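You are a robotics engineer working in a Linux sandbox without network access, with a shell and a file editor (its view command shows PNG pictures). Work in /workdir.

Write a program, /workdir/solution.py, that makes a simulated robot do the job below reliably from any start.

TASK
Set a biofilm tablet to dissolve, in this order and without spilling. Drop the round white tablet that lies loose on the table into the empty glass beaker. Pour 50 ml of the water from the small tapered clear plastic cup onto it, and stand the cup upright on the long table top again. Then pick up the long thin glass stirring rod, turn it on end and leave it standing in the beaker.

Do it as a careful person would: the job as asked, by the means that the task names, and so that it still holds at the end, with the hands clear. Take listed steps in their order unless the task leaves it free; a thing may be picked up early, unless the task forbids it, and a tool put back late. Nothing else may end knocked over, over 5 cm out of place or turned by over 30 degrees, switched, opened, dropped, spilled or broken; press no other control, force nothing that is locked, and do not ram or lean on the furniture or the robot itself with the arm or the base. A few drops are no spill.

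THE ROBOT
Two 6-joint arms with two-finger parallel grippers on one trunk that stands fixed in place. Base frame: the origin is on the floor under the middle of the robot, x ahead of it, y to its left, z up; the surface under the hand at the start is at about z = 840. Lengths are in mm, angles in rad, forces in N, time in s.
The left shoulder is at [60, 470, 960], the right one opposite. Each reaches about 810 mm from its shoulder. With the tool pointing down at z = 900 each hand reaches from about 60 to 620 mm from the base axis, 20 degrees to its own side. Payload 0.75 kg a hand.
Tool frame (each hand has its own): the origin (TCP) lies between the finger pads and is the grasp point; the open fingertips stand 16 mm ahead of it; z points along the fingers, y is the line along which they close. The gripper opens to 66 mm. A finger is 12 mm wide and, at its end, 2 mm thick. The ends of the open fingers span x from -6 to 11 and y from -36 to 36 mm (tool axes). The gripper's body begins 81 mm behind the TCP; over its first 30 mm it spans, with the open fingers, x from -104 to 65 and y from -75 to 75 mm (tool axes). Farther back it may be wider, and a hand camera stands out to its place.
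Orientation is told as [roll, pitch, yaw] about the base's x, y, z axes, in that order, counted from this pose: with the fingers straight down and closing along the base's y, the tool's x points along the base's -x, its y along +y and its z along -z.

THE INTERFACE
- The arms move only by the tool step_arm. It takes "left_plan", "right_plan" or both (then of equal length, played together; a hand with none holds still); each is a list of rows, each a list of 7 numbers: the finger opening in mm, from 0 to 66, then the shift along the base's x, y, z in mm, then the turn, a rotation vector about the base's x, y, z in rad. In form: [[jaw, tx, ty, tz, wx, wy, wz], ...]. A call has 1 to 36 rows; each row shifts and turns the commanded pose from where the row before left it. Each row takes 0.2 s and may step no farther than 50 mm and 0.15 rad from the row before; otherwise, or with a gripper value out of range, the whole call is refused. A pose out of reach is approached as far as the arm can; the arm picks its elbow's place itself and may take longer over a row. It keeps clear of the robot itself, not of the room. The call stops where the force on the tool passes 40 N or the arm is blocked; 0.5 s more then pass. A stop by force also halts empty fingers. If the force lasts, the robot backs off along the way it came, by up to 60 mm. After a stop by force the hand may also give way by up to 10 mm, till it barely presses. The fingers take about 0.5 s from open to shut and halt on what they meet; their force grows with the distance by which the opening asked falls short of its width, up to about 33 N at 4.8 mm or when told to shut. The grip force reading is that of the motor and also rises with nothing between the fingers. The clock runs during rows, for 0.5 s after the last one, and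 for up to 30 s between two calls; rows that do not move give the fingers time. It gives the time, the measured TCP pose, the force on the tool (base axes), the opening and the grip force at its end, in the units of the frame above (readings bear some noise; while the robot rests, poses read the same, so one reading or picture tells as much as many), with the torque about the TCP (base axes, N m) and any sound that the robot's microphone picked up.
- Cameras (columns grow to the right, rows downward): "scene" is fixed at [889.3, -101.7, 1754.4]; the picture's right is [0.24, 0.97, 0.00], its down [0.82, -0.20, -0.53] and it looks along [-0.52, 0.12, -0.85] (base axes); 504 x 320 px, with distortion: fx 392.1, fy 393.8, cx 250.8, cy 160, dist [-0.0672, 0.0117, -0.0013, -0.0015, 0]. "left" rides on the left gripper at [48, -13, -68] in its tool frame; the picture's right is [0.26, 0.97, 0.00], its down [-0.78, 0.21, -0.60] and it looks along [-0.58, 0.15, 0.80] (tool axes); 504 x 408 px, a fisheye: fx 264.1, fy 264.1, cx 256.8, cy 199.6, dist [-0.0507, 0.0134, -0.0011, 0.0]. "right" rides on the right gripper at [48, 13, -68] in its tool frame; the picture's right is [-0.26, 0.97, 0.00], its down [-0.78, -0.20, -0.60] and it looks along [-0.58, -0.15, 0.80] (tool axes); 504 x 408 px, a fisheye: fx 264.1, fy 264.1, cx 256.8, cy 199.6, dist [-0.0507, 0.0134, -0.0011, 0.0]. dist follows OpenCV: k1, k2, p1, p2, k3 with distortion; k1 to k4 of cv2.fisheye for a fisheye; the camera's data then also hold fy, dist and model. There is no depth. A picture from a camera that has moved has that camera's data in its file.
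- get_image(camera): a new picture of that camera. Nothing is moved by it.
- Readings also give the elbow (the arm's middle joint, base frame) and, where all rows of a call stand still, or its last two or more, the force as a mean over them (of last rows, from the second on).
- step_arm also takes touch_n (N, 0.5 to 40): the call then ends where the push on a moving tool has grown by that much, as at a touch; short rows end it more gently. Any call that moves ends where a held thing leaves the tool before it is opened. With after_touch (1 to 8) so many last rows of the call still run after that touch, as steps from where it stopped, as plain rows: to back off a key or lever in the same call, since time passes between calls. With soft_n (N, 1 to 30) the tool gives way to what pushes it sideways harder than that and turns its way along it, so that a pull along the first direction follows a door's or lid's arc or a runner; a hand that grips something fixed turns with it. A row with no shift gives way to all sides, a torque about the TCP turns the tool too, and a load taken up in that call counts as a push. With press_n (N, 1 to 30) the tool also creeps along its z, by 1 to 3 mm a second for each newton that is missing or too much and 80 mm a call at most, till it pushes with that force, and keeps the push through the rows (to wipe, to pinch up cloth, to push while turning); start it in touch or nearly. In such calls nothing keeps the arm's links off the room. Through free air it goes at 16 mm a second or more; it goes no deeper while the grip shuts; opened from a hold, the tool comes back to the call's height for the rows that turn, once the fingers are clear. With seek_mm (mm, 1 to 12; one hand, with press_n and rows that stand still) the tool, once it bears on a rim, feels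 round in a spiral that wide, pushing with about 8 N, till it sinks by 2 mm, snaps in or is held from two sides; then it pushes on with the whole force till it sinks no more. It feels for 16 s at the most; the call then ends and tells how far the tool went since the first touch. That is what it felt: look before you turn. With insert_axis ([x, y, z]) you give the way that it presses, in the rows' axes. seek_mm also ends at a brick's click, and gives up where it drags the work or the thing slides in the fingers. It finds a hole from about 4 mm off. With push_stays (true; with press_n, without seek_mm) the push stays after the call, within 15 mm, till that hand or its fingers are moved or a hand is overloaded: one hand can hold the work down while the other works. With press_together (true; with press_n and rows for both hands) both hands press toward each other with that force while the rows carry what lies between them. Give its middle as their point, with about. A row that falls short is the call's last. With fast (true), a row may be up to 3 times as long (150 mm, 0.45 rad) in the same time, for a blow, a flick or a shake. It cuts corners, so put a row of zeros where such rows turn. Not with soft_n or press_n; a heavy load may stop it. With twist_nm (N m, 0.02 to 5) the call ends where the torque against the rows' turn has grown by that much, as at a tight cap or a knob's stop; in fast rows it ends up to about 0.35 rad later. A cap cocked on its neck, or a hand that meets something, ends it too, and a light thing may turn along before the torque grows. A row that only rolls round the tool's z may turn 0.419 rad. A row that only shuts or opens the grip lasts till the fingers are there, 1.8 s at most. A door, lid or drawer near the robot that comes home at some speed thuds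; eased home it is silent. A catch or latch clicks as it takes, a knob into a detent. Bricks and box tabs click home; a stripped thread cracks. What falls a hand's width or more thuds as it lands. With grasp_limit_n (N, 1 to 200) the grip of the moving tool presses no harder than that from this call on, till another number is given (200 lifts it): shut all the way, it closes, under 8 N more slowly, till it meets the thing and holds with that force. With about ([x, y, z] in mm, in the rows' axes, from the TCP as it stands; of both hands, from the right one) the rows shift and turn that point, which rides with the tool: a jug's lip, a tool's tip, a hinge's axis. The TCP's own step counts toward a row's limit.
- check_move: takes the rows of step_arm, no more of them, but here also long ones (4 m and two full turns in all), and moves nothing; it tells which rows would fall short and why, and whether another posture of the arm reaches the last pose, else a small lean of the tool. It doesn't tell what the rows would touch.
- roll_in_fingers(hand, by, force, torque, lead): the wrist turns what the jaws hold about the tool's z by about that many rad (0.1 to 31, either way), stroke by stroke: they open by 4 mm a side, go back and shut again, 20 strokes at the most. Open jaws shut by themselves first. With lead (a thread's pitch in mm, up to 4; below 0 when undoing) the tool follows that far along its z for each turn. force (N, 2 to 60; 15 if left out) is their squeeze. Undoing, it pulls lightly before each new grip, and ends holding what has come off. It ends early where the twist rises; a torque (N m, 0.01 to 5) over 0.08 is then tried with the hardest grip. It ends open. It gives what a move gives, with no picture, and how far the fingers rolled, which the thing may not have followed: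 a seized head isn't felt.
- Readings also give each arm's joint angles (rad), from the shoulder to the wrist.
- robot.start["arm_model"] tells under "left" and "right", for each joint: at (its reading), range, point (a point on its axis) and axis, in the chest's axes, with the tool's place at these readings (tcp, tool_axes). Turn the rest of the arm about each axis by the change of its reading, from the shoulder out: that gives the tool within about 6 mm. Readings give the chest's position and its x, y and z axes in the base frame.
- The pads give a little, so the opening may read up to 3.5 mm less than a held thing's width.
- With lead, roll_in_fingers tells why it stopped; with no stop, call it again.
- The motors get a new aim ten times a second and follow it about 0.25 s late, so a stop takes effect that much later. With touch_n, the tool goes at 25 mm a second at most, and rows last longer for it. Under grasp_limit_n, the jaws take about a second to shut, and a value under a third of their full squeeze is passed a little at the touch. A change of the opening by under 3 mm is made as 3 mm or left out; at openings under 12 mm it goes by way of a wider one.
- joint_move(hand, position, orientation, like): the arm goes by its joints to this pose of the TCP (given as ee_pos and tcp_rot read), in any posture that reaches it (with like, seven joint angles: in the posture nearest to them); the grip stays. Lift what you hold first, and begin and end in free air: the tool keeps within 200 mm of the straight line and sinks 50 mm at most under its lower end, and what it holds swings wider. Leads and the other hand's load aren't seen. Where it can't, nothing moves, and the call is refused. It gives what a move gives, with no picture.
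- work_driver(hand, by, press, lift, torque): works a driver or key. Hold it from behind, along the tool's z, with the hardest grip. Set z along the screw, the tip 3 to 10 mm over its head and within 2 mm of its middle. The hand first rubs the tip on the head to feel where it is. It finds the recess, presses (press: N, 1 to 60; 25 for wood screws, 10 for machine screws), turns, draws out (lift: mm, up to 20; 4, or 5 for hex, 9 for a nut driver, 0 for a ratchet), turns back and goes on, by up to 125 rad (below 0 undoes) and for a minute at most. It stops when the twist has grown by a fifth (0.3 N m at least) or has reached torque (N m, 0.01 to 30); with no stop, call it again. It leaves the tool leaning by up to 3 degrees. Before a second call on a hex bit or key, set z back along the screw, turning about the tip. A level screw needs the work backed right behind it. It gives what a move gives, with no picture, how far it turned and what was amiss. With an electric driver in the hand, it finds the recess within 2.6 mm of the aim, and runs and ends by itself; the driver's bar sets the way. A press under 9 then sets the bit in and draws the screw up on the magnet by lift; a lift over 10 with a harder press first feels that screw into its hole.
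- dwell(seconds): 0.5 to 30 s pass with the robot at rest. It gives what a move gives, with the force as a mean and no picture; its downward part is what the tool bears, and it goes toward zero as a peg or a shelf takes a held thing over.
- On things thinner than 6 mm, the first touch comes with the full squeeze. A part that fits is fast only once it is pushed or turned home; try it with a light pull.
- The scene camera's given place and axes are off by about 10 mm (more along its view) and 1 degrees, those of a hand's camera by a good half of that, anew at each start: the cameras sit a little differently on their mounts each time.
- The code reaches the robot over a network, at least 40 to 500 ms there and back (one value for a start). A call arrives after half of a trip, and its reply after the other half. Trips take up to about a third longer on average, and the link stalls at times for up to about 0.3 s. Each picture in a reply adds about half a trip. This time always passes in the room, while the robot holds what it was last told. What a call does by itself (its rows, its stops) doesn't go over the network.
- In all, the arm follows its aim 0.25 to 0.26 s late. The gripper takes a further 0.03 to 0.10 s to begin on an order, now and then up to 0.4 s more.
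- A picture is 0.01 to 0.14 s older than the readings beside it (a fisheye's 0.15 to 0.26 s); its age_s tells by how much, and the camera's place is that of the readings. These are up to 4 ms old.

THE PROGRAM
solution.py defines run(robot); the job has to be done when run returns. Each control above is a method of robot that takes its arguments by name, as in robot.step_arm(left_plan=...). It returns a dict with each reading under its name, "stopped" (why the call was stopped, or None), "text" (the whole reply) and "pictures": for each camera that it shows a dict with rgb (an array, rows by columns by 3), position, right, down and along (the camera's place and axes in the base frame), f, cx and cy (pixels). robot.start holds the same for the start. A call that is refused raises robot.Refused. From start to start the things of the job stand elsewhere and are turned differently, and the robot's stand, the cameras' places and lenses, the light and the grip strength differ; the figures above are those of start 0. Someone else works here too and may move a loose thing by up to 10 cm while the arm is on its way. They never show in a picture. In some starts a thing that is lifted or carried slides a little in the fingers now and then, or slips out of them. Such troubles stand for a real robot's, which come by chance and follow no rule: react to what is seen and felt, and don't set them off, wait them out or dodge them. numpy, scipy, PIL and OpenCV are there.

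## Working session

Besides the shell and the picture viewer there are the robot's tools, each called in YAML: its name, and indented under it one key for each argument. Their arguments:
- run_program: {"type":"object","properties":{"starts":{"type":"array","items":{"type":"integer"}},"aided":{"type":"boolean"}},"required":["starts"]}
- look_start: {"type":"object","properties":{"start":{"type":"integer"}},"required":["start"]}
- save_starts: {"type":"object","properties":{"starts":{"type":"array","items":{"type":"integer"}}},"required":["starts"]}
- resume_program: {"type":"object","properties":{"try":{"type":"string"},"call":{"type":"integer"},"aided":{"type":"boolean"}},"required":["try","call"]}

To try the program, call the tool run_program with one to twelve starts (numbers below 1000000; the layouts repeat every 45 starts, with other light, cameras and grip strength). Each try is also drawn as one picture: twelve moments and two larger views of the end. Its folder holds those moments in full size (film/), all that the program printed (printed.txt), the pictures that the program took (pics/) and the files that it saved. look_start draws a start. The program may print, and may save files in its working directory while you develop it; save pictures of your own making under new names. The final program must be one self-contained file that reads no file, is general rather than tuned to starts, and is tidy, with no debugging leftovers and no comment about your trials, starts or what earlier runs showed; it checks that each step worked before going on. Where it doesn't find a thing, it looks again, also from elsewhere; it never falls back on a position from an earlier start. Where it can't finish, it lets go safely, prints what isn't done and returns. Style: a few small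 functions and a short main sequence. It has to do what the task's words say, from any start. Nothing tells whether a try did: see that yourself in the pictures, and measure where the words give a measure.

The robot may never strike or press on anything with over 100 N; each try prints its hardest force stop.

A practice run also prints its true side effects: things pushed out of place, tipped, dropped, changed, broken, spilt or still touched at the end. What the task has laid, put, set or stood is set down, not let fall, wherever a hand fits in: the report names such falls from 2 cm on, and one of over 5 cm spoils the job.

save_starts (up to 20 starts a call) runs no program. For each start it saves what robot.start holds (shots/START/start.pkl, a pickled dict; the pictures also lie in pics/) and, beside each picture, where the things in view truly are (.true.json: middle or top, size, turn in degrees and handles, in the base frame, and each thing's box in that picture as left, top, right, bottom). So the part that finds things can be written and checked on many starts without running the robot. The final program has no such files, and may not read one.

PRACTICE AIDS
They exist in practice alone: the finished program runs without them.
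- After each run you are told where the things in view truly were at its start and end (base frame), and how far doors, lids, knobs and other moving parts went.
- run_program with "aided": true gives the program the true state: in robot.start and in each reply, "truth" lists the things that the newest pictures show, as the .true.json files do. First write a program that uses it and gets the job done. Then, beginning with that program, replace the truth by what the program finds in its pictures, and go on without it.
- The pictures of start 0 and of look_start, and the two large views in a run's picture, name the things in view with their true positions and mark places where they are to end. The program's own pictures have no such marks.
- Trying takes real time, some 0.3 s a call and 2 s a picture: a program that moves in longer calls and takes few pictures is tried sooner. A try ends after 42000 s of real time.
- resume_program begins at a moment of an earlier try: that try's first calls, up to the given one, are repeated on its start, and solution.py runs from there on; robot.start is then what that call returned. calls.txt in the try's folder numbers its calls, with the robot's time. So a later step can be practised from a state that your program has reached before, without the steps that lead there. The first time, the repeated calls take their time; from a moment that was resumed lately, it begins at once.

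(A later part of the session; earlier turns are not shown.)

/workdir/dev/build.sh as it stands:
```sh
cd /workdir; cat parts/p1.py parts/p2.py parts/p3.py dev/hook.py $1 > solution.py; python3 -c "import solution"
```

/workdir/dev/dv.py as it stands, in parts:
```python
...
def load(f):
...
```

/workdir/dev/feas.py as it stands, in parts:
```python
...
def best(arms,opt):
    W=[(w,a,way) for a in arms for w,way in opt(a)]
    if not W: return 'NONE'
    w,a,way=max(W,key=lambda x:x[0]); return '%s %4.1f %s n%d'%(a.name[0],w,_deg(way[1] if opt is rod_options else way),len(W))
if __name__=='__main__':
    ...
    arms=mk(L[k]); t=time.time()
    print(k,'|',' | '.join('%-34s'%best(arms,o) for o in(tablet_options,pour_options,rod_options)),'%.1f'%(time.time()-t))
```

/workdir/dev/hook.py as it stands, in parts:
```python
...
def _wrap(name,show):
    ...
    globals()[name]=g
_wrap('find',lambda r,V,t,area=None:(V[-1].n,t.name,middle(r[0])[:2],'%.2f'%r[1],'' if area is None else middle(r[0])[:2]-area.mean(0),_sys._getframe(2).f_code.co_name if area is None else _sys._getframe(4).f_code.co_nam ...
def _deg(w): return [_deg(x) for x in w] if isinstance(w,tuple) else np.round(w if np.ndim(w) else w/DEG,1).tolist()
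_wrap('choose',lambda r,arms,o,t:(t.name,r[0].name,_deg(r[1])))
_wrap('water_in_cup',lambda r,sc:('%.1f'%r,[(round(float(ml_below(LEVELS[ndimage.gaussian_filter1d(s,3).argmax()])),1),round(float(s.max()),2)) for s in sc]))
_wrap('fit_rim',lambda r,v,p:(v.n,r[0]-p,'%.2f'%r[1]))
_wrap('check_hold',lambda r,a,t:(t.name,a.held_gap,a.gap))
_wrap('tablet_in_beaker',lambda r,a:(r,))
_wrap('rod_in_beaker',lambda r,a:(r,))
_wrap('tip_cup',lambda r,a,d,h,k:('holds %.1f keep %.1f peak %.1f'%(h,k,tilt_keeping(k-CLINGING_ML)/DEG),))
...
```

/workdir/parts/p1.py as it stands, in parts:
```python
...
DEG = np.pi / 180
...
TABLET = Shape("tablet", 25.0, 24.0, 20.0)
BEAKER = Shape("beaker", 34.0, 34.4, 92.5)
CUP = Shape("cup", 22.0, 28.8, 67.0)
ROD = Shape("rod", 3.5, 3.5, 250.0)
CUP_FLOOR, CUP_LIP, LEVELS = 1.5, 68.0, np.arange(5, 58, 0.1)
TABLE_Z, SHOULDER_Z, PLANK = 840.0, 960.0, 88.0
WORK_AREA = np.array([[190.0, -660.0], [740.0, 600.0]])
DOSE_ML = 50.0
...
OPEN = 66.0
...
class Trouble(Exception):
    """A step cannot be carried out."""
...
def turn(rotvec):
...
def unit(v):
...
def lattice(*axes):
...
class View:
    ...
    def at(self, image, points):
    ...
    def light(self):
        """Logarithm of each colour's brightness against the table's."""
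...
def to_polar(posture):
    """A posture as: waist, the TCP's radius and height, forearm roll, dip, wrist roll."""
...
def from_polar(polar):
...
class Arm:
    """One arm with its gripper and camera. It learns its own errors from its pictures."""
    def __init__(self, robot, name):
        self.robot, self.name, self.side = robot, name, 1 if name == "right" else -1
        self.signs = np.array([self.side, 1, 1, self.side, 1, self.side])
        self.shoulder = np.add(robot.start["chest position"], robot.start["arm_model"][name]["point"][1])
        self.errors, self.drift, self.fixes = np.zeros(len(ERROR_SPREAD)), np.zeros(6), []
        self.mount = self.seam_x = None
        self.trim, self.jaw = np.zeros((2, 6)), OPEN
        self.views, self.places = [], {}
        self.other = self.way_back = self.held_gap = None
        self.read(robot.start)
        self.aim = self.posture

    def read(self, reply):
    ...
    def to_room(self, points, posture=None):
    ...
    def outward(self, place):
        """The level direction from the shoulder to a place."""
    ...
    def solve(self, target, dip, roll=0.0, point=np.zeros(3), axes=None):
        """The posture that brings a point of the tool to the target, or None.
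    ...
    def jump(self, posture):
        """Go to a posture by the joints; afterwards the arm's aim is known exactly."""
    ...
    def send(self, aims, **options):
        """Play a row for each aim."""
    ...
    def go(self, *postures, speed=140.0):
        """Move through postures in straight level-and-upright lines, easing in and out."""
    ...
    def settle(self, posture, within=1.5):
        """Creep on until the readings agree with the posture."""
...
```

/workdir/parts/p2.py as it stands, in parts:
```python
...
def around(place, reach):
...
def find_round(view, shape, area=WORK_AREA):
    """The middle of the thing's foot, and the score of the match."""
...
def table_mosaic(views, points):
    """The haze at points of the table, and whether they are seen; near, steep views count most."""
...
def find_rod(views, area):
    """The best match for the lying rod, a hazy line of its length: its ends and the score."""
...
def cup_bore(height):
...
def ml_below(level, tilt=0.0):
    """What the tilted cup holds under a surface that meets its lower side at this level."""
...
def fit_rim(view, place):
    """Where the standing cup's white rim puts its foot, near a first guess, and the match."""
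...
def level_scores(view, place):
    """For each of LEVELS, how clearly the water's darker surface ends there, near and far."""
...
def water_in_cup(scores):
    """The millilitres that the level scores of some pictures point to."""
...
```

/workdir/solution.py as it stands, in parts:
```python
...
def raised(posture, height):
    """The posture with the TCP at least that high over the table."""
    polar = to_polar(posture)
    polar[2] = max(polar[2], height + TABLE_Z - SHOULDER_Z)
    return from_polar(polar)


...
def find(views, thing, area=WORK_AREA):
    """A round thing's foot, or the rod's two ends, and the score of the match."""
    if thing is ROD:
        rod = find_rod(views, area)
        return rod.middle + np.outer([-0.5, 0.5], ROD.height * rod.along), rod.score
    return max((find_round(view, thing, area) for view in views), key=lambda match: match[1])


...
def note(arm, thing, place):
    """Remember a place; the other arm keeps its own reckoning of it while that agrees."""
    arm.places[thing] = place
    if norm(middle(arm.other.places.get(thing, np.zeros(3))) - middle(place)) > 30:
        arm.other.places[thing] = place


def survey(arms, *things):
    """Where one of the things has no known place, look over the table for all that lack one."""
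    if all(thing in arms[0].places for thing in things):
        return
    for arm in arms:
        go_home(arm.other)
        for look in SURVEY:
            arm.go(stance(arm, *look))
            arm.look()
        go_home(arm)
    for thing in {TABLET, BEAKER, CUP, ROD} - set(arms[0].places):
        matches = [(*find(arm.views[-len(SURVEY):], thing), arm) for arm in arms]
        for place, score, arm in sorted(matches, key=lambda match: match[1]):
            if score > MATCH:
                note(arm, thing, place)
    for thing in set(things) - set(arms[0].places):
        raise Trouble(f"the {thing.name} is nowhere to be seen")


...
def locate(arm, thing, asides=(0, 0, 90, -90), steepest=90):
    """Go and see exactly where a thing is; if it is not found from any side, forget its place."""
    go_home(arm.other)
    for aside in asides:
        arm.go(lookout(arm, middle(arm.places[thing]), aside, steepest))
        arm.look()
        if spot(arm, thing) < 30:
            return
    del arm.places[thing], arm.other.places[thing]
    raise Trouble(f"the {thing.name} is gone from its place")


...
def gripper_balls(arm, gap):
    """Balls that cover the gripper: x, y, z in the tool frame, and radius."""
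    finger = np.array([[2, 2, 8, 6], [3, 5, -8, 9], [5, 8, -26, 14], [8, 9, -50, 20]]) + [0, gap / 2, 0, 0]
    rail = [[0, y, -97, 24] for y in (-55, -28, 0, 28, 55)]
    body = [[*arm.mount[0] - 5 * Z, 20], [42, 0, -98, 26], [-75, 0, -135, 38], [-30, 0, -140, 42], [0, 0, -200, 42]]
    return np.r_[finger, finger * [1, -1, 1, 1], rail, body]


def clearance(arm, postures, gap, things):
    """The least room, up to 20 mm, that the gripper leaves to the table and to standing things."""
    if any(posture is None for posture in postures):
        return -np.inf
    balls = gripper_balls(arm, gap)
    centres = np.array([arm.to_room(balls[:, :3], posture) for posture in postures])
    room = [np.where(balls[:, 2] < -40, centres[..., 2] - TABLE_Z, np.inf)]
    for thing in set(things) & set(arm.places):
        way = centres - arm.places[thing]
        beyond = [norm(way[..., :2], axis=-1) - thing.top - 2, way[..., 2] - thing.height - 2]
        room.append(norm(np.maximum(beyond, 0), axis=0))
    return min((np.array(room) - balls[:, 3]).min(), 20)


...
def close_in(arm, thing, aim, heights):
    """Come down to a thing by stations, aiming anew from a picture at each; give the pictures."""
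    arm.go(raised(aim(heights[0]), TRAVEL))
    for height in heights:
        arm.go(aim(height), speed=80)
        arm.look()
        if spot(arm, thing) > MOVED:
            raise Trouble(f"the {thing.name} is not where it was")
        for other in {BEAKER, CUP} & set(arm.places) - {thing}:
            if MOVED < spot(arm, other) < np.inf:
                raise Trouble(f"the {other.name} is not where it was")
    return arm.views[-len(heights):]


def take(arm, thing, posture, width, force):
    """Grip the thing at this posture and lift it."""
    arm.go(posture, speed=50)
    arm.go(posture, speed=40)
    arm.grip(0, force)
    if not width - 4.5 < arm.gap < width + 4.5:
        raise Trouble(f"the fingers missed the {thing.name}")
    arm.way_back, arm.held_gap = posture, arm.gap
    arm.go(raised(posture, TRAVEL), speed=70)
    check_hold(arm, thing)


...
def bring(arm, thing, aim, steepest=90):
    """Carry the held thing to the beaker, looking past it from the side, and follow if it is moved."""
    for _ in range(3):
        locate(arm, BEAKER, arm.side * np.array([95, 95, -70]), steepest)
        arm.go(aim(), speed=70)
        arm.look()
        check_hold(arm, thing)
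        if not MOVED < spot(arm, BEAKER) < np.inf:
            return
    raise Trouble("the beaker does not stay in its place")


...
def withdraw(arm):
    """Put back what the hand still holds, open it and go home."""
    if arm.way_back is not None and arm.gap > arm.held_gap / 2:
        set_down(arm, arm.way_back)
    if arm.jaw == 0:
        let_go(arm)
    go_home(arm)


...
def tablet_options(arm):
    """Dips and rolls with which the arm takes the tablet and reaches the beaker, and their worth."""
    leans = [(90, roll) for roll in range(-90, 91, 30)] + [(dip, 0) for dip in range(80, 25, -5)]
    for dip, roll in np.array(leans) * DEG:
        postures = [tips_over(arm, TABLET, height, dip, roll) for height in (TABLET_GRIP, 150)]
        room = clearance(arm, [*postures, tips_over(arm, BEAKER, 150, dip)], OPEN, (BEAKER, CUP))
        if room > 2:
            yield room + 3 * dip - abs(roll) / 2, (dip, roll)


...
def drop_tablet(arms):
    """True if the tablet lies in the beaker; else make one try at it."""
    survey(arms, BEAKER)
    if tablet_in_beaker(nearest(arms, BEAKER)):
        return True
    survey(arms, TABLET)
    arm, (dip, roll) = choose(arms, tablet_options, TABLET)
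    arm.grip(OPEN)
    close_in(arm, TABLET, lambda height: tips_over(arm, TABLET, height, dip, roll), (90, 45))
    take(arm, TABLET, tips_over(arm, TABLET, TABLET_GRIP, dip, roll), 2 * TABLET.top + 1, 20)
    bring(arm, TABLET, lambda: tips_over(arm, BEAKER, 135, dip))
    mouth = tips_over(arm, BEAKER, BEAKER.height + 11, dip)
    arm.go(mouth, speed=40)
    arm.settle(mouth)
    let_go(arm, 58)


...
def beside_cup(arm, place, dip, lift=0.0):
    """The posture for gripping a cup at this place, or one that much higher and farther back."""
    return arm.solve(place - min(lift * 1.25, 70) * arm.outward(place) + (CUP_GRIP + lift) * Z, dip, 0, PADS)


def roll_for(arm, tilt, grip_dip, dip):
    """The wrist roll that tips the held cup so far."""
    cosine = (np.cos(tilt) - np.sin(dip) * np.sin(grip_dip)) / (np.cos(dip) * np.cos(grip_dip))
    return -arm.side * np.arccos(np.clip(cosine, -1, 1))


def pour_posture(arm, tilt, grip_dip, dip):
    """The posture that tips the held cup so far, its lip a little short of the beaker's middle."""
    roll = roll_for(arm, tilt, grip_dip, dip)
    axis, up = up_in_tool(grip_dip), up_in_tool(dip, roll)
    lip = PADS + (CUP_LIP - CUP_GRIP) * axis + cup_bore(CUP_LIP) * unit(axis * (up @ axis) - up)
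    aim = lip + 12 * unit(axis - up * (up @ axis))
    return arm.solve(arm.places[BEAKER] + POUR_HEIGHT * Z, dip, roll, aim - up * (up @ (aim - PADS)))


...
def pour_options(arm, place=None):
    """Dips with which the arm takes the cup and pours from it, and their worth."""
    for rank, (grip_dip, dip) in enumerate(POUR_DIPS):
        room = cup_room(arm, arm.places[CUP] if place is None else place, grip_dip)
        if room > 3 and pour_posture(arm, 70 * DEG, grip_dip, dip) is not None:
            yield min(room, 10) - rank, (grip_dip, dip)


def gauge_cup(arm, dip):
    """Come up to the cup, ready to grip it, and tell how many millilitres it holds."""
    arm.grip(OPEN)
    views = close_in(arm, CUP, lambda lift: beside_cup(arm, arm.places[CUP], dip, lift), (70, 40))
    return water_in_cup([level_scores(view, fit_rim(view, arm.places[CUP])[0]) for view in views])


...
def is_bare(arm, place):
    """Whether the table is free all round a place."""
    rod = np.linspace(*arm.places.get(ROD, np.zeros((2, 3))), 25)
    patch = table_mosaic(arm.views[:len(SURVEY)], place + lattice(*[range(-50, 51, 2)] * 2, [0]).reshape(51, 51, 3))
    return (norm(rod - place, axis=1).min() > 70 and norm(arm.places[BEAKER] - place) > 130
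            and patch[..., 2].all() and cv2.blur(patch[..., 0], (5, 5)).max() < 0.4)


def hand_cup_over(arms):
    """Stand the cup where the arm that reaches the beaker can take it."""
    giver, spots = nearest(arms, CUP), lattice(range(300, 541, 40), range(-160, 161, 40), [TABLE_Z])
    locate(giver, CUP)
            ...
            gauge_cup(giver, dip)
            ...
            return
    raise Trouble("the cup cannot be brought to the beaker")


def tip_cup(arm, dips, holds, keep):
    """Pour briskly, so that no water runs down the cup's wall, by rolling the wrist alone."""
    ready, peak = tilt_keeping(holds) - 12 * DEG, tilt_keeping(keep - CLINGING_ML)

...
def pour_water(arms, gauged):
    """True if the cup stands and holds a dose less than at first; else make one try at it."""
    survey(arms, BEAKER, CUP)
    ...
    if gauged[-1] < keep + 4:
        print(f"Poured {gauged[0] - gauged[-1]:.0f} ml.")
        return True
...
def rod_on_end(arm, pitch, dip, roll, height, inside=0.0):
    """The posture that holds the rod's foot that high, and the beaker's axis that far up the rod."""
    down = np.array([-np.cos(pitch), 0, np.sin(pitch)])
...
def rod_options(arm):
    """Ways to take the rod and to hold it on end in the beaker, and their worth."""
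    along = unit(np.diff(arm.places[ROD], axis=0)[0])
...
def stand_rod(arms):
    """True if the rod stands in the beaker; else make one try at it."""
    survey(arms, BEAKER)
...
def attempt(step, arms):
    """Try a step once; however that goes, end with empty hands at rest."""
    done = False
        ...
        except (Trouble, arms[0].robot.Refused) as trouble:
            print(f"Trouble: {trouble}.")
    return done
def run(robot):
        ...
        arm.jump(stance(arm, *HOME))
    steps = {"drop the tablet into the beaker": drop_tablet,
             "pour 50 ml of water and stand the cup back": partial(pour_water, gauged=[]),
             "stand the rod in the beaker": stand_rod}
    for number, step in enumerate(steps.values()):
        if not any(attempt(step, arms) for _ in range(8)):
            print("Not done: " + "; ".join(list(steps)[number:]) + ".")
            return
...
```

```bash
cd /workdir; cat > parts/p3.py <<'E'


# ---------------------------------------------------------------- looking about

# Waist (inward), radius, height, dip and roll: at rest, and for the looks over half the table.
HOME = (5, 270, 280, 90, 0)
SURVEY = [(10, 270, 270, 90, 10), (55, 440, 250, 90, 55), (45, 560, 220, 70, 20),
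          (20, 450, 260, 85, -40), (38, 420, 190, 55, -55), (30, 380, 180, 50, 60)]
# Distance short of a thing and dip from which the hand looks at it.
LOOKOUTS = [(20, 75), (40, 62), (60, 52), (80, 45), (130, 42), (180, 40), (240, 40)]
# Heights at which the hand clears the standing things, and a rod that stands in the beaker.
TRAVEL, ALOFT = 170.0, 310.0
MATCH, MOVED = 0.48, 12.0


def stance(arm, waist, radius, height, dip, roll):
    return from_polar([arm.side * waist * DEG, radius, height + TABLE_Z - SHOULDER_Z, 0, dip * DEG,
                       arm.side * roll * DEG])


def raised(posture, height):
    """The posture with the TCP at least that high over the table."""
    polar = to_polar(posture)
    polar[2] = max(polar[2], height + TABLE_Z - SHOULDER_Z)
    return from_polar(polar)


def shifted(posture, out, up):
    return from_polar(to_polar(posture) + [0, out, up, 0, 0, 0])


def go_home(arm):
    home = stance(arm, *HOME)
    if abs(arm.aim - home).max() > 1e-6:
        arm.go(raised(arm.posture, TRAVEL), home)
        arm.jump(home)


def find(views, thing, area=WORK_AREA):
    """A round thing's foot, or the rod's two ends, and the score of the match."""
    if thing is ROD:
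        return find_rod(views, area)
    return max((find_round(view, thing, area) for view in views), key=lambda match: match[1])


def middle(place):
    return np.atleast_2d(place).mean(0)


def note(arm, thing, place):
    """Remember a place; the other arm keeps its own reckoning of it while that agrees."""
    arm.places[thing] = place
    if norm(middle(arm.other.places.get(thing, np.zeros(3))) - middle(place)) > 30:
        arm.other.places[thing] = place


def forget(arm, thing):
    del arm.places[thing], arm.other.places[thing]


def survey(arms, *things, height=TRAVEL):
    """Where one of the things has no known place, look over the table for all that lack one."""
    if all(thing in arms[0].places for thing in things):
        return
    for arm in arms:
        go_home(arm.other)
        for look in SURVEY:
            arm.go(raised(stance(arm, *look), height))
            arm.look()
        go_home(arm)
    for thing in {TABLET, BEAKER, CUP, ROD} - set(arms[0].places):
        matches = [(*find(arm.views[-len(SURVEY):], thing), arm) for arm in arms]
        for place, score, arm in sorted(matches, key=lambda match: match[1]):
            if score > MATCH:
                note(arm, thing, place)
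    for thing in set(things) - set(arms[0].places):
        raise Trouble(f"the {thing.name} is nowhere to be seen")


def spot(arm, thing):
    """How far the newest picture shows a thing off its last place; endless if it is not seen."""
    last = middle(arm.places[thing])
    place, score = find(arm.views[-1:], thing, around(last, 240 if thing is ROD else 125))
    off = norm(middle(place) - last)
    if score > MATCH:
        note(arm, thing, place)
    return off if score > MATCH or (score > MATCH / 2 and off < MOVED) else np.inf


def first(postures):
    return next((posture for posture in postures if posture is not None), None)


def lookout(arm, place, aside, lookouts, height=TRAVEL):
    out = arm.outward(place)
    return first(arm.solve(place - back * out + aside * np.cross(Z, out) + height * Z, dip * DEG)
                 for back, dip in lookouts)


def locate(arm, thing, asides=(0, 0, 90, -90), lookouts=LOOKOUTS, height=TRAVEL):
    """Go and see exactly where a thing is; if it is not found from any side, forget its place."""
    go_home(arm.other)
    for aside in asides:
        arm.go(lookout(arm, arm.places[thing], aside, lookouts, height))
        arm.look()
        if spot(arm, thing) < 30:
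            return
    forget(arm, thing)
    raise Trouble(f"the {thing.name} is gone from its place")


def nearest(arms, thing):
    return min(arms, key=lambda arm: norm(arm.places[thing] - arm.shoulder))


def shows_tablet(view, points):
    """Whether the picture is white at a good part of these points, as far as they are in sight."""
    white = (view.at(view.pale, points) > 0.7) & (view.at(view.light[..., 0], points) > -0.45)
    return white.sum() > 0.4 * view.at(view.clear, points).sum() + 2


# ---------------------------------------------------------------- taking and bringing

# What a hand holds, where it belongs, the opening it was gripped at, and the postures it came by.
Load = namedtuple("Load", "thing place gap trail")


def gripper_balls(arm, gap):
    """Balls that cover the gripper: x, y, z in the tool frame, and radius."""
    finger = np.array([[2, 2, 8, 6], [3, 5, -8, 9], [5, 8, -26, 14], [8, 9, -50, 20]]) + [0, gap / 2, 0, 0]
    rail = [[0, y, -97, 24] for y in (-55, -28, 0, 28, 55)]
    body = [[*arm.mount[0] - 5 * Z, 20], [42, 0, -98, 26], [-75, 0, -135, 38], [-30, 0, -140, 42], [0, 0, -200, 42]]
    return np.r_[finger, finger * [1, -1, 1, 1], rail, body]


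def clearance(arm, postures, gap, things):
    """The least room, up to 20 mm, that the gripper leaves to the table and to standing things."""
    if any(posture is None for posture in postures):
        return -np.inf
    balls = gripper_balls(arm, gap)
    centres = np.array([arm.to_room(balls[:, :3], posture) for posture in postures])
    room = [np.where(balls[:, 2] < -40, centres[..., 2] - TABLE_Z, np.inf)]
    for thing in set(things) & set(arm.places):
        way = centres - arm.places[thing]
        beyond = [norm(way[..., :2], axis=-1) - thing.top - 2, way[..., 2] - thing.height - 2]
        room.append(norm(np.maximum(beyond, 0), axis=0))
    return min((np.array(room) - balls[:, 3]).min(), 20)


def choose(arms, options, *things):
    """Pick the best arm, let it see where the things are, and pick its best way anew."""
    def best(candidates):
        ways = [(worth, arm, way) for arm in candidates for worth, way in options(arm)]
        if not ways:
            raise Trouble("no way to the beaker is within reach and free")
        return max(ways, key=lambda way: way[0])[1:]

    arm, _ = best(arms)
    for thing in things:
        locate(arm, thing)
    return best([arm])


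def close_in(arm, thing, jaw, aim, heights):
    """Come down to a thing by stations, aiming anew from a picture at each; give the pictures."""
    arm.grip(jaw)
    arm.go(raised(aim(heights[0]), TRAVEL))
    for height in heights:
        arm.go(aim(height), speed=80)
        arm.look()
        off = spot(arm, thing)
        if off == np.inf:
            forget(arm, thing)
        neighbours = {BEAKER, CUP} & set(arm.places) - {thing}
        if off > MOVED or any(MOVED < spot(arm, other) < np.inf for other in neighbours):
            raise Trouble(f"things are not where they were around the {thing.name}")
    return arm.views[-len(heights):]


def take(arm, thing, posture, width, force):
    """Grip the thing at this posture and lift it."""
    arm.go(posture, speed=50)
    arm.go(posture, speed=40)
    arm.grip(0, force)
    if abs(arm.gap - width) > 4.5:
        raise Trouble(f"the fingers missed the {thing.name}")
    arm.load = Load(thing, arm.places[thing], arm.gap, [posture])
    forget(arm, thing)
    carry(arm, raised(posture, TRAVEL), 70)


def holds(arm):
    return arm.load is not None and arm.gap > arm.load.gap / 2


def carry(arm, posture, speed):
    arm.go(posture, speed=speed)
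    if not holds(arm):
        raise Trouble(f"the {arm.load.thing.name} has slipped out of the fingers")
    arm.load.trail.append(posture)


def bring(arm, aim, speed, lookouts=LOOKOUTS):
    """Look past the load at the beaker, then carry it there; follow if the beaker is moved."""
    for _ in range(3):
        locate(arm, BEAKER, arm.side * np.array([95, 95, -70]), lookouts)
        arm.load.trail.append(arm.posture)
        carry(arm, aim(), speed)
        arm.look()
        if not MOVED < spot(arm, BEAKER) < np.inf:
            return
    raise Trouble("the beaker does not stay in its place")


def let_go(arm, jaw=OPEN):
    arm.grip(jaw)
    arm.load = None


def put_back(arm):
    """Take the load back along its trail and set it down gently."""
    thing, place, _, (down, *trail) = arm.load
    if trail:
        arm.go(*trail[::-1], speed=100)
    arm.go(shifted(down, 0, 15), speed=70)
    arm.go(down, speed=25)
    arm.settle(down)
    let_go(arm, min(arm.gap + 25, OPEN))
    note(arm, thing, place)


def withdraw(arm):
    """Put back what the hand still holds, open it and go home."""
    if holds(arm):
        put_back(arm)
    if arm.jaw == 0:
        let_go(arm, min(arm.gap + 25, OPEN))
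    go_home(arm)
    if arm.jaw < OPEN:
        arm.grip(OPEN)


# ---------------------------------------------------------------- the tablet

TIPS = np.array([1.5, 0, 8.0])
TABLET_GRIP = 14.0
TABLET_FACE = lattice(range(-16, 17, 2), range(-16, 17, 2), [TABLET.height + 2])


def tips_over(arm, thing, height, dip, roll=0.0):
    return arm.solve(arm.places[thing] + height * Z, dip, roll, TIPS)


def tablet_options(arm):
    """Dips and rolls with which the arm takes the tablet and reaches the beaker, and their worth."""
    leans = [(90, roll) for roll in range(-90, 91, 30)] + [(dip, 0) for dip in range(80, 25, -5)]
    for dip, roll in np.array(leans) * DEG:
        postures = [tips_over(arm, TABLET, height, dip, roll) for height in (TABLET_GRIP, 150)]
        room = clearance(arm, [*postures, tips_over(arm, BEAKER, 150, dip)], OPEN, (BEAKER, CUP))
        if room > 2:
            yield room + 3 * dip - abs(roll) / 2, (dip, roll)


def tablet_in_beaker(arm):
    locate(arm, BEAKER)
    return shows_tablet(arm.views[-1], arm.places[BEAKER] + TABLET_FACE)


def drop_tablet(arms):
    """True if the tablet lies in the beaker; else make one try at it."""
    survey(arms, BEAKER)
    if tablet_in_beaker(nearest(arms, BEAKER)):
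        return True
    survey(arms, TABLET)
    arm, (dip, roll) = choose(arms, tablet_options, BEAKER, TABLET)
    close_in(arm, TABLET, OPEN, lambda height: tips_over(arm, TABLET, height, dip, roll), (90, 45))
    take(arm, TABLET, tips_over(arm, TABLET, TABLET_GRIP, dip, roll), 2 * TABLET.top + 1, 20)
    bring(arm, lambda: tips_over(arm, BEAKER, 135, dip), 70)
    mouth = tips_over(arm, BEAKER, BEAKER.height + 11, dip)
    arm.go(mouth, speed=40)
    arm.settle(mouth)
    let_go(arm, 58)


# ---------------------------------------------------------------- the water

PADS = np.array([1.5, 0, 3.0])
CUP_GRIP, POUR_HEIGHT = 44.0, 150.0
# Dip at the grip and dip at the pour, best first; the lower ones reach farther.
POUR_DIPS = np.array([(40, 40), (35, 35), (45, 45), (30, 30), (26, 26), (26, 14)]) * DEG
# What stays in the cup after a brisk pour, beyond what its shape would keep.
CLINGING_ML = 10.0


def tilt_keeping(ml):
    return brentq(lambda tilt: ml_below(CUP_LIP, tilt) - np.clip(ml, 4, 130), 0, 90 * DEG)


def up_in_tool(dip, roll=0.0):
    return np.array([-np.cos(dip) * np.cos(roll), np.cos(dip) * np.sin(roll), -np.sin(dip)])


def beside_cup(arm, place, dip, lift=0.0):
    """The posture for gripping a cup at this place, or one that much higher and farther back."""
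    return arm.solve(place - min(lift * 1.25, 70) * arm.outward(place) + (CUP_GRIP + lift) * Z, dip, 0, PADS)


def roll_for(arm, tilt, grip_dip, dip):
    """The wrist roll that tips the held cup so far."""
    cosine = (np.cos(tilt) - np.sin(dip) * np.sin(grip_dip)) / (np.cos(dip) * np.cos(grip_dip))
    return -arm.side * np.arccos(np.clip(cosine, -1, 1))


def pour_posture(arm, tilt, grip_dip, dip):
    """The posture that tips the held cup so far, its lip a little short of the beaker's middle."""
    roll = roll_for(arm, tilt, grip_dip, dip)
    axis, up = up_in_tool(grip_dip), up_in_tool(dip, roll)
    lip = PADS + (CUP_LIP - CUP_GRIP) * axis + cup_bore(CUP_LIP) * unit(axis * (up @ axis) - up)
    aim = lip + 12 * unit(axis - up * (up @ axis))
    return arm.solve(arm.places[BEAKER] + POUR_HEIGHT * Z, dip, roll, aim - up * (up @ (aim - PADS)))


def cup_room(arm, place, dip):
    return clearance(arm, [beside_cup(arm, place, dip, lift) for lift in (0, 20, 40, 70)], OPEN, [BEAKER])


def pour_options(arm, place=None):
    """Dips with which the arm takes the cup and pours from it, and their worth."""
    for rank, (grip_dip, dip) in enumerate(POUR_DIPS):
        room = cup_room(arm, arm.places[CUP] if place is None else place, grip_dip)
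        if room > 3 and pour_posture(arm, 70 * DEG, grip_dip, dip) is not None:
            yield min(room, 10) - rank, (grip_dip, dip)


def gauge_cup(arm, dip):
    """Come up to the cup, ready to grip it, and tell how many millilitres it holds."""
    views = close_in(arm, CUP, OPEN, lambda lift: beside_cup(arm, arm.places[CUP], dip, lift), (70, 40))
    return water_in_cup([level_scores(view, fit_rim(view, arm.places[CUP])[0]) for view in views])


def take_cup(arm, dip):
    take(arm, CUP, beside_cup(arm, arm.places[CUP], dip), 2 * cup_bore(CUP_GRIP), 10)


def leave_cup(arm, dip):
    put_back(arm)
    arm.go(beside_cup(arm, arm.places[CUP], dip, 70), speed=70)


def is_bare(arm, place):
    """Whether the table is free all round a place."""
    rod = np.linspace(*arm.places.get(ROD, np.zeros((2, 3))), 25)
    patch = table_mosaic(arm.views[:len(SURVEY)], place + lattice(*[range(-50, 51, 2)] * 2, [0]).reshape(51, 51, 3))
    return (norm(rod - place, axis=1).min() > 70 and norm(arm.places[BEAKER] - place) > 130
            and patch[..., 1].all() and cv2.blur(patch[..., 0], (7, 7)).max() < 0.3)


def hand_cup_over(arms):
    """Stand the cup where the arm that reaches the beaker can take it."""
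    giver, spots = nearest(arms, CUP), lattice(range(300, 541, 40), range(-160, 161, 40), [TABLE_Z])
    locate(giver, BEAKER)
    locate(giver, CUP)
    for place, dip in product(sorted(spots, key=lambda spot: norm(spot - [400, 0, TABLE_Z])), POUR_DIPS[:5, 0]):
        if (is_bare(giver, place) and min(cup_room(giver, at, dip) for at in (giver.places[CUP], place)) > 3
                and any(pour_options(giver.other, place))):
            gauge_cup(giver, dip)
            take_cup(giver, dip)
            down = beside_cup(giver, place, dip)
            giver.load = giver.load._replace(place=place, trail=[down, raised(down, TRAVEL)])
            return leave_cup(giver, dip)
    raise Trouble("the cup cannot be brought to the beaker")


def tip_cup(arm, dips, content, keep):
    """Pour briskly, so that no water runs down the cup's wall, by rolling the wrist alone."""
    ready, peak = tilt_keeping(content) - 12 * DEG, tilt_keeping(keep - CLINGING_ML)
    swing = np.eye(6)[5] * (roll_for(arm, peak, *dips) - roll_for(arm, ready, *dips))

    def poised():
        posture = pour_posture(arm, peak, *dips)
        return None if posture is None else posture - swing

    bring(arm, poised, 70, LOOKOUTS[3:])
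    arm.settle(poised())
    strokes = np.linspace(0, 1, max(3, int(abs(swing[5]) / 0.4) + 1) + 1)
    arm.send(arm.aim + np.outer(np.r_[strokes[1:], np.ones(7), strokes[-2::-1]], swing))
    arm.load.trail[2:] = [arm.posture * [1, 1, 1, 1, 1, 0]]


def pour_water(arms, gauged):
    """True if the cup stands and holds a dose less than at first; else make one try at it."""
    survey(arms, BEAKER, CUP)
    if not any(way for arm in arms for way in pour_options(arm)):
        return hand_cup_over(arms)
    arm, dips = choose(arms, pour_options, BEAKER, CUP)
    gauged.append(gauge_cup(arm, dips[0]))
    keep = max(gauged[0] - DOSE_ML, 0)
    if gauged[-1] < keep + 4:
        print(f"Poured {gauged[0] - gauged[-1]:.0f} ml.")
        return True
    take_cup(arm, dips[0])
    tip_cup(arm, dips, gauged[-1], keep)
    leave_cup(arm, dips[0])


# ---------------------------------------------------------------- the rod

PINCH = np.array([6.5, 0, 16.0])
ROD_JAW, ROD_ROLL = 32.0, 163 * DEG
HIGH_LOOKOUTS = [(190, 82), (240, 76), (300, 70), (360, 65)]
# Toward which side the rod's foot lies, how far from it the grip is, and how the fingers lean
# toward the foot and across the rod.
RodGrip = namedtuple("RodGrip", "toward reach pitch tilt")


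def over_rod(arm, grip, height):
    top, foot = sorted(arm.places[ROD], key=lambda end: end @ grip.toward)
    way = unit(foot - top)
    place, out = foot - grip.reach * way, arm.outward(middle(arm.places[ROD]))
    axes = turn(way * grip.tilt) @ turn(np.cross(way, Z) * grip.pitch) @ np.c_[-way, np.cross(Z, way), -Z]
    roll = np.arctan2(np.cross(way, out)[2], way @ out)
    return arm.solve(place + height * Z, np.arccos(axes[:, 2] @ out), roll, PINCH, axes)


def rod_on_end(arm, grip, dip, roll, height, inside=0.0):
    """The posture that holds the rod's foot that high, and the beaker's axis that far up the rod."""
    down = np.array([-np.cos(grip.pitch), 0, np.sin(grip.pitch)])
    point = PINCH + ROD.top * up_in_tool(90 * DEG - grip.pitch) + (grip.reach - inside) * down
    return arm.solve(arm.places[BEAKER] + (height + inside) * Z, dip, roll, point)


def rod_options(arm):
    """Ways to take the rod and to hold it on end in the beaker, and their worth."""
    along = unit(np.diff(arm.places[ROD], axis=0)[0])
    for grip in product((along, -along), (185, 160), np.array([12, 0, 25, 35]) * DEG, np.array([0, 15, -15]) * DEG):
        grip = RodGrip(*grip)
        postures = [over_rod(arm, grip, height) for height in (0, 40, 130)]
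        room = clearance(arm, postures, ROD_JAW, (BEAKER, CUP))
        for lean, side in product(np.array([0, 8, 16]) * DEG, (1, -1)) if room > 3 else ():
            hold = (grip, grip.pitch - lean, side * ROD_ROLL)
            ends = [rod_on_end(arm, *hold, 125), rod_on_end(arm, *hold, 22, 35)]
            least = min(room, clearance(arm, ends, OPEN, (BEAKER, CUP)))
            awkward = abs(np.array([grip.pitch - 12 * DEG, grip.tilt, grip.reach - 185, lean,
                                    postures[0][3], postures[0][5] - hold[2]])) @ [10, 25, 0.1, 20, 4, 0.5]
            if least > 3:
                yield least - awkward, hold


def rod_in_beaker(arm):
    locate(arm, BEAKER, lookouts=HIGH_LOOKOUTS, height=ALOFT)
    if arm.load_done:
        for aside in (110, -110):
            arm.go(lookout(arm, arm.places[BEAKER], aside, HIGH_LOOKOUTS, ALOFT))
            arm.look()
    return arm.load_done


def stand_rod(arms):
    """True if the rod stands in the beaker; else make one try at it."""
    survey(arms, BEAKER, height=ALOFT)
    if ROD not in arms[0].places and rod_in_beaker(nearest(arms, BEAKER)):
        return True
    survey(arms, ROD, height=ALOFT)
    arm, hold = choose(arms, rod_options, BEAKER)
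    close_in(arm, ROD, ROD_JAW, lambda height: over_rod(arm, hold[0], height), (130, 65))
    take(arm, ROD, over_rod(arm, hold[0], -3), 2 * ROD.top - 1, 25)
    bring(arm, lambda: rod_on_end(arm, *hold, 125), 140)
    inside = rod_on_end(arm, *hold, 22, 35)
    arm.go(inside, speed=50)
    arm.settle(inside)
    arm.look()
    if not (holds(arm) and shows_tablet(arm.views[-1], arm.places[BEAKER] + TABLET_FACE)):
        raise Trouble("the rod's foot is not seen over the tablet")
    let_go(arm)
    Arm.load_done = True
    arm.look()
    arm.go(shifted(inside, -45, 10), speed=60)
    arm.look()
    arm.go(raised(shifted(inside, -90, 0), ALOFT + 40), speed=100)
    arm.look()
    arm.go(raised(shifted(inside, -260, 0), ALOFT + 40))
    arm.look()


Arm.load_done = False

# ---------------------------------------------------------------- the job

def attempt(step, arms):
    """Try a step once; however that goes, end with empty hands at rest."""
    done = False
    for action in (partial(step, arms), *(partial(withdraw, arm) for arm in arms)):
        try:
            done = action() or done
        except (Trouble, arms[0].robot.Refused) as trouble:
            print(f"Trouble: {trouble}.")
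    return done


def run(robot):
    arms = left, right = Arm(robot, "left"), Arm(robot, "right")
    left.other, right.other = right, left
    for arm in arms:
        arm.jump(stance(arm, *HOME))
    steps = {"drop the tablet into the beaker": drop_tablet,
             "pour 50 ml of water and stand the cup back": partial(pour_water, gauged=[]),
             "stand the rod in the beaker": stand_rod}
    for number, step in enumerate(steps.values()):
        if not any(attempt(step, arms) for _ in range(6)):
            print("Not done: " + "; ".join(list(steps)[number:]) + ".")
            return
    print("Done.")
E
python3 - <<'E'
p=open('/workdir/parts/p1.py').read()
p=p.replace("self.other = self.way_back = self.held_gap = None","self.other = self.load = None")
open('/workdir/parts/p1.py','w').write(p)
p=open('/workdir/dev/hook.py').read()
p=p.replace("""def _deg(w): return [_deg(x) for x in w] if isinstance(w,tuple) else np.round(w if np.ndim(w) else w/DEG,1).tolist()""","""def _deg(w): return [_deg(x) for x in w] if isinstance(w,tuple) else np.round(w if np.ndim(w) or abs(w)>10 else w/DEG,1).tolist()""")
p=p.replace("lambda r,arms,o,t:(t.name,r[0].name,","lambda r,arms,o,*t:(o.__name__,r[0].name,")
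p=p.replace("_wrap('check_hold',lambda r,a,t:(t.name,a.held_gap,a.gap))\n","""_wrap('shows_tablet',lambda r,v,P:(v.n,r,'white %d clear %d pale %.2f red %.2f'%(((v.at(v.pale,P)>.7)&(v.at(v.light[...,0],P)>-.45)).sum(),v.at(v.clear,P).sum(),np.median(v.at(v.pale,P)[v.at(v.clear,P)>.5]),np.median(v.at(v.light[...,0],P)[v.at(v.clear,P)>.5]))))\n""")
p=p.replace("_wrap('tablet_in_beaker',lambda r,a:(r,))\n","")
p=p.replace("_wrap('find',lambda r,V,t,area=None:(V[-1].n,","_wrap('find',lambda r,V,t,area=None:None if r[1]<MATCH and _sys._getframe(3).f_code.co_name=='<genexpr>' else (V[-1].n,")
p=p.replace("_sys._getframe(4).f_code.co_name))","_sys._getframe(3).f_code.co_name))")
open('/workdir/dev/hook.py','w').write(p)
p=open('/workdir/dev/feas.py').read()
p=p.replace("w if np.ndim(w) else w/DEG","w if np.ndim(w) or abs(w)>10 else w/DEG").replace("_deg(way[1] if opt is rod_options else way)","_deg((*way[0][1:],*way[1:]) if opt is rod_options else way)")
p=p.replace("(tablet_options,pour_options,rod_options)","(rod_options,)")
open('/workdir/dev/feas.py','w').write(p)
E
python3 dev/feas.py | paste - - | cut -c1-170; sh dev/build.sh dev/none.py
```

```text
0 | r 16.0 [185, 12.0, 0.0, 4.0, 163.0] n144 0.9	1 | r 18.3 [185, 12.0, 0.0, 12.0, 163.0] n126 0.6
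2 | r 19.0 [185, 12.0, 0.0, 12.0, 163.0] n312 0.7	3 | r 18.4 [185, 12.0, 0.0, 12.0, -163.0] n148 0.5
4 | r 18.6 [185, 12.0, 0.0, 12.0, 163.0] n192 0.6	5 | r 18.5 [185, 12.0, 0.0, 12.0, -163.0] n118 0.6
6 | r 19.6 [185, 12.0, 0.0, 12.0, -163.0] n198 0.6	7 | r 19.0 [185, 12.0, 0.0, 12.0, -163.0] n270 0.7
8 | r 18.6 [185, 12.0, 0.0, 12.0, -163.0] n288 0.7	9 | r 18.5 [185, 12.0, 0.0, 12.0, 163.0] n140 0.5
10 | r 18.3 [185, 12.0, 0.0, 12.0, -163.0] n198 0.6	11 | r 19.5 [185, 12.0, 0.0, 12.0, 163.0] n264 0.6
12 | r 18.3 [185, 12.0, 0.0, 12.0, -163.0] n174 0.6	13 | r 19.8 [185, 12.0, 0.0, 12.0, 163.0] n180 0.6
14 | r 18.6 [185, 12.0, 0.0, 12.0, -163.0] n144 0.5	15 | r 19.0 [185, 12.0, 0.0, 12.0, -163.0] n288 0.6
16 | r 18.3 [185, 12.0, 0.0, 12.0, -163.0] n186 0.5	17 | r 18.9 [185, 12.0, 0.0, 12.0, 163.0] n198 0.6
18 | r 18.4 [185, 12.0, 0.0, 12.0, 163.0] n156 0.6	19 | r 19.1 [185, 12.0, 0.0, 12.0, 163.0] n270 0.6
20 | r 18.6 [185, 12.0, 0.0, 12.0, -163.0] n126 0.5	21 | r 19.6 [185, 12.0, 0.0, 12.0, -163.0] n222 0.6
22 | r 18.3 [185, 12.0, 0.0, 12.0, 163.0] n138 0.5	23 | r 18.6 [185, 12.0, 0.0, 12.0, 163.0] n162 0.5
24 | r 18.4 [185, 12.0, 0.0, 12.0, 163.0] n138 0.6	25 | l 16.1 [185, 25.0, 0.0, 25.0, -163.0] n54 0.5
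26 | r 18.3 [185, 12.0, 0.0, 12.0, -163.0] n168 0.6	27 | r 19.7 [185, 12.0, 0.0, 12.0, -163.0] n198 0.6
28 | r 18.9 [185, 12.0, 0.0, 12.0, -163.0] n284 0.6	29 | r 18.4 [185, 12.0, 0.0, 12.0, 163.0] n156 0.5
30 | r 18.4 [185, 12.0, 0.0, 12.0, -163.0] n216 0.6	31 | r 19.5 [185, 12.0, 0.0, 12.0, 163.0] n234 0.6
32 | l 18.3 [185, 12.0, 0.0, 12.0, -163.0] n138 0.5	33 | r 19.7 [185, 12.0, 0.0, 12.0, -163.0] n194 0.6
34 | r 18.7 [185, 12.0, 0.0, 12.0, 163.0] n288 0.6	35 | r 18.3 [185, 12.0, 0.0, 12.0, 163.0] n144 0.5
36 | r 18.3 [185, 12.0, 0.0, 12.0, -163.0] n228 0.6	37 | r 19.8 [185, 12.0, 0.0, 12.0, -163.0] n150 0.6
38 | r 18.3 [185, 12.0, 0.0, 12.0, 163.0] n162 0.6	39 | r 18.4 [185, 12.0, 0.0, 12.0, -163.0] n138 0.6
40 | r 18.5 [185, 12.0, 0.0, 12.0, -163.0] n144 0.6	41 | r 18.5 [185, 12.0, 0.0, 12.0, 163.0] n114 0.6
42 | l  7.5 [185, 35.0, 0.0, 35.0, -163.0] n56 0.5	43 | r  9.9 [185, 0.0, 15.0, 0.0, 163.0] n42 0.5
44 | r 19.6 [185, 12.0, 0.0, 12.0, 163.0] n198 0.6	
```

run_program:
  starts: [16,5]

```text
start 16: the program ran to its end; ended at 1070 s after 386 calls; force stops 0; side effects: none; picture: runs/025_start16/film.png
truly, at the start (base frame, mm): pool tablet middle [387.0, 185.0, 850.0], turned -89.0 degrees; lab beaker middle [488.0, 62.0, 887.0], turned -43.0 degrees; dosing cup middle [507.0, 277.0, 874.0], turned -2.0 degrees; patio table top [590.0, -250.0, 840.0], turned -90.0 degrees; stirring rod middle [390.0, -23.0, 843.0], turned 92.0 degrees; sample cell middle [550.0, -271.0, 872.0], turned -90.0 degrees
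truly, at the end (base frame, mm): lab beaker middle [488.0, 62.0, 887.0], turned -43.0 degrees; dosing cup middle [509.0, 274.0, 874.0], turned -9.0 degrees; patio table top [590.0, -250.0, 840.0], turned -90.0 degrees; stirring rod middle [396.0, -19.0, 843.0], turned 88.0 degrees; grout brush middle [314.0, -659.0, 848.0], turned -90.0 degrees; sample cell middle [574.0, -347.0, 872.0], turned -90.0 degrees; sample cell middle [562.0, -309.0, 872.0], turned -90.0 degrees; sample cell middle [550.0, -271.0, 872.0], turned -90.0 degrees; power key middle [560.0, -682.0, 878.0], slid to -0.0 (shut 0.0, open 2.0); biofilm spray trigger middle [560.0, -823.0, 1065.0], turned to -0.0 degrees (shut 0.0, open 20.0)
truly, parts that move: biofilm spray trigger turns from 0 (shut) to 20 (open) degrees: -0 at the start, -0 to -0 on the way, -0 at the end; power key slides from 0 (shut) to 2 (open) mm: -0 at the start, -0 to -0 on the way, -0 at the end
Trouble: the left arm stopped: stopped in row 10 (left hand): the held thing left the tool; the commanded pose is now the measured one.
Trouble: the left arm stopped: stopped in row 7 (left hand): the held thing left the tool; the commanded pose is now the measured one.
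Poured 49 ml.
  return _methods._mean(a, axis=axis, dtype=dtype,
  ret = ret.dtype.type(ret / rcount)
Trouble: the rod's foot is not seen over the tablet.
Trouble: the rod's foot is not seen over the tablet.
Trouble: the rod's foot is not seen over the tablet.
Trouble: the rod's foot is not seen over the tablet.
Trouble: the rod's foot is not seen over the tablet.
Trouble: the rod's foot is not seen over the tablet.
Not done: stand the rod in the beaker.

start 5: the program ran to its end; ended at 346 s after 148 calls; force stops 0; side effects: none; picture: runs/025_start5/film.png
truly, at the start (base frame, mm): pool tablet middle [342.0, 122.0, 850.0], turned 34.0 degrees; lab beaker middle [483.0, 162.0, 887.0], turned 27.0 degrees; dosing cup middle [543.0, 318.0, 874.0], turned -117.0 degrees; patio table top [590.0, -250.0, 840.0], turned -90.0 degrees; stirring rod middle [380.0, -113.0, 843.0], turned -125.0 degrees; sample cell middle [550.0, -278.0, 872.0], turned -90.0 degrees
truly, at the end (base frame, mm): lab beaker middle [531.0, 209.0, 887.0], turned 28.0 degrees; dosing cup middle [541.0, 319.0, 874.0], turned -119.0 degrees; patio table top [590.0, -250.0, 840.0], turned -90.0 degrees; stirring rod middle [529.0, 164.0, 959.0], turned -94.0 degrees; grout brush middle [314.0, -659.0, 848.0], turned -90.0 degrees; sample cell middle [574.0, -354.0, 872.0], turned -90.0 degrees; sample cell middle [562.0, -316.0, 872.0], turned -90.0 degrees; sample cell middle [550.0, -278.0, 872.0], turned -90.0 degrees; power key middle [560.0, -682.0, 878.0], slid to -0.0 (shut 0.0, open 2.0)
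truly, parts that move: power key slides from 0 (shut) to 2 (open) mm: -0 at the start, -0 to -0 on the way, -0 at the end; zero key slides from 0 (shut) to 2 (open) mm: -0 at the start, -0 to -0 on the way, -0 at the end; read key slides from 0 (shut) to 2 (open) mm: -0 at the start, -0 to -0 on the way, -0 at the end; biofilm spray trigger turns from 0 (shut) to 20 (open) degrees: -0 at the start, -0 to -0 on the way, -0 at the end
Poured 49 ml.
Done.
```

```bash
cd /workdir; cut -c1-200 runs/025_start5/log.txt | sed -n '9,$p'; grep shows_tab runs/025_start16/log.txt
```

```text
  86.3 find 12 beaker [479.4 164.2] 0.79 [-0.4 -0.4] locate
  86.3 shows_tablet 12 False white 0 clear 289 pale 0.32 red -0.11
  88.6 find 13 beaker [479.3 163.8] 0.77 [-0.1 -0.4] locate
  91.7 find 14 tablet [338.  123.6] 0.79 [-0.7 -0.4] locate
  91.7 choose tablet_options left [90.0, 0.0]
  98.8 find 15 tablet [339.9 123.5] 0.79 [ 1.9 -0.1] close_in
 101.4 find 16 tablet [338.7 123.1] 0.78 [-1.2 -0.4] close_in
 108.3 grip left 48.8 [ 5.2 -4.   8.3] tcp [338.6 122.1 859.6]
 114.9 find 17 beaker [526.2 209.6] 0.64 [46.9 45.8] locate
 117.4 find 18 beaker [527.5 210.3] 0.69 [1.3 0.7] locate
 121.5 find 19 beaker [527.7 209.9] 0.30 [ 0.2 -0.4] bring
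 129.8    !! left ['heard: thud'] [-28.   39.9  48.4  -2.8  90.1   3.1] [ 0.9  0.6 -7.3]
 141.4 find 20 beaker [526.3 212.1] 0.87 [-1.2  1.8] locate
 141.4 shows_tablet 20 True white 268 clear 289 pale 1.17 red 0.11
 151.3 find 21 beaker [526.2 212. ] 0.93 [-0.1 -0.1] locate
 154.1 find 22 cup [535.4 320.4] 0.99 [0.2 0.4] locate
 154.1 choose pour_options left [40.0, 40.0]
 161.8 find 23 cup [533.9 320.3] 0.80 [-1.5 -0.1] close_in
 164.6 find 24 cup [532.9 321.9] 0.44 [-1.   1.6] close_in
 164.6 fit_rim 23 [ 2.8 -0.6 -1.2] 0.81
 164.6 fit_rim 24 [ 3.4  0.  -1.2] 0.62
 164.6 water_in_cup 78.2 [(78.4, 0.89), (78.2, 0.83)]
 173.2 grip left 53.6 [ 6.3 -2.7 -2.9] tcp [535.1 319.7 890.4]
 179.9 find 25 beaker [527.2 211.3] 0.53 [ 1.  -0.7] locate
 186.3 find 26 beaker [526.8 211.2] 0.46 [-0.4 -0.1] bring
 195.4 tip_cup holds 78.2 keep 28.2 peak 68.8
 227.8 find 27 beaker [525.7 212.9] 0.83 [-1.5  1.6] locate
 230.6 find 28 cup [533.5 321. ] 1.03 [-0.4  0.7] locate
 230.6 choose pour_options left [40.0, 40.0]
 238.3 find 29 cup [532.2 321.2] 0.75 [-1.3  0.2] close_in
 241.1 find 30 cup [532.1 321.6] 0.51 [-0.1  0.4] close_in
 241.1 fit_rim 29 [ 2.8 -1.  -1. ] 0.84
 241.1 fit_rim 30 [ 3.2 -0.8 -1. ] 0.61
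 241.1 water_in_cup 29.3 [(29.5, 0.56), (29.2, 0.56)]
 255.6 find 31 beaker [527.2 206.1] 0.34 [ 1.  -3.5] locate
 255.6 choose rod_options right [[[0.6, 0.8, 0.0], 185, 12.0, 0.0], -4.0, -163.0]
 264.8 find 32 rod [ 376.5 -114.7] 0.91 [-1.4 -0.2] close_in
 268.1 find 33 rod [ 379.7 -110.9] 0.95 [3.2 3.9] close_in
 276.1 grip right 5.9 [ 8.5  8.2 -0.1] tcp [ 346.6 -156.2  854.5]
 284.7 find 34 beaker [527.5 207. ] 0.38 [ 1.3 -2.6] locate
 295.0 find 35 beaker [526.6 204.1] 0.20 [ 0.4 -5.5] bring
 305.8    nofix 36 ['stand_rod', 'attempt'] 1064.0
 305.8 shows_tablet 36 True white 39 clear 33 pale 1.05 red -0.02
 334.2 find 41 beaker [525.9 213.6] 0.63 [0.2 0.7] locate
 340.9 rod_in_beaker True
  90.6 shows_tablet 12 False white 0 clear 289 pale 0.43 red -0.16
 131.5 shows_tablet 17 False white 0 clear 289 pale 0.42 red -0.16
 252.4 shows_tablet 34 False white 0 clear 289 pale 0.40 red -0.15
 388.9 shows_tablet 53 True white 268 clear 289 pale 1.12 red 0.05
 548.2 shows_tablet 69 False white 0 clear 0 pale nan red nan
 645.0 shows_tablet 75 False white 0 clear 0 pale nan red nan
 743.5 shows_tablet 81 False white 0 clear 0 pale nan red nan
 836.2 shows_tablet 87 False white 0 clear 0 pale nan red nan
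 930.8 shows_tablet 93 False white 0 clear 0 pale nan red nan
1029.4 shows_tablet 99 False white 0 clear 0 pale nan red nan
```

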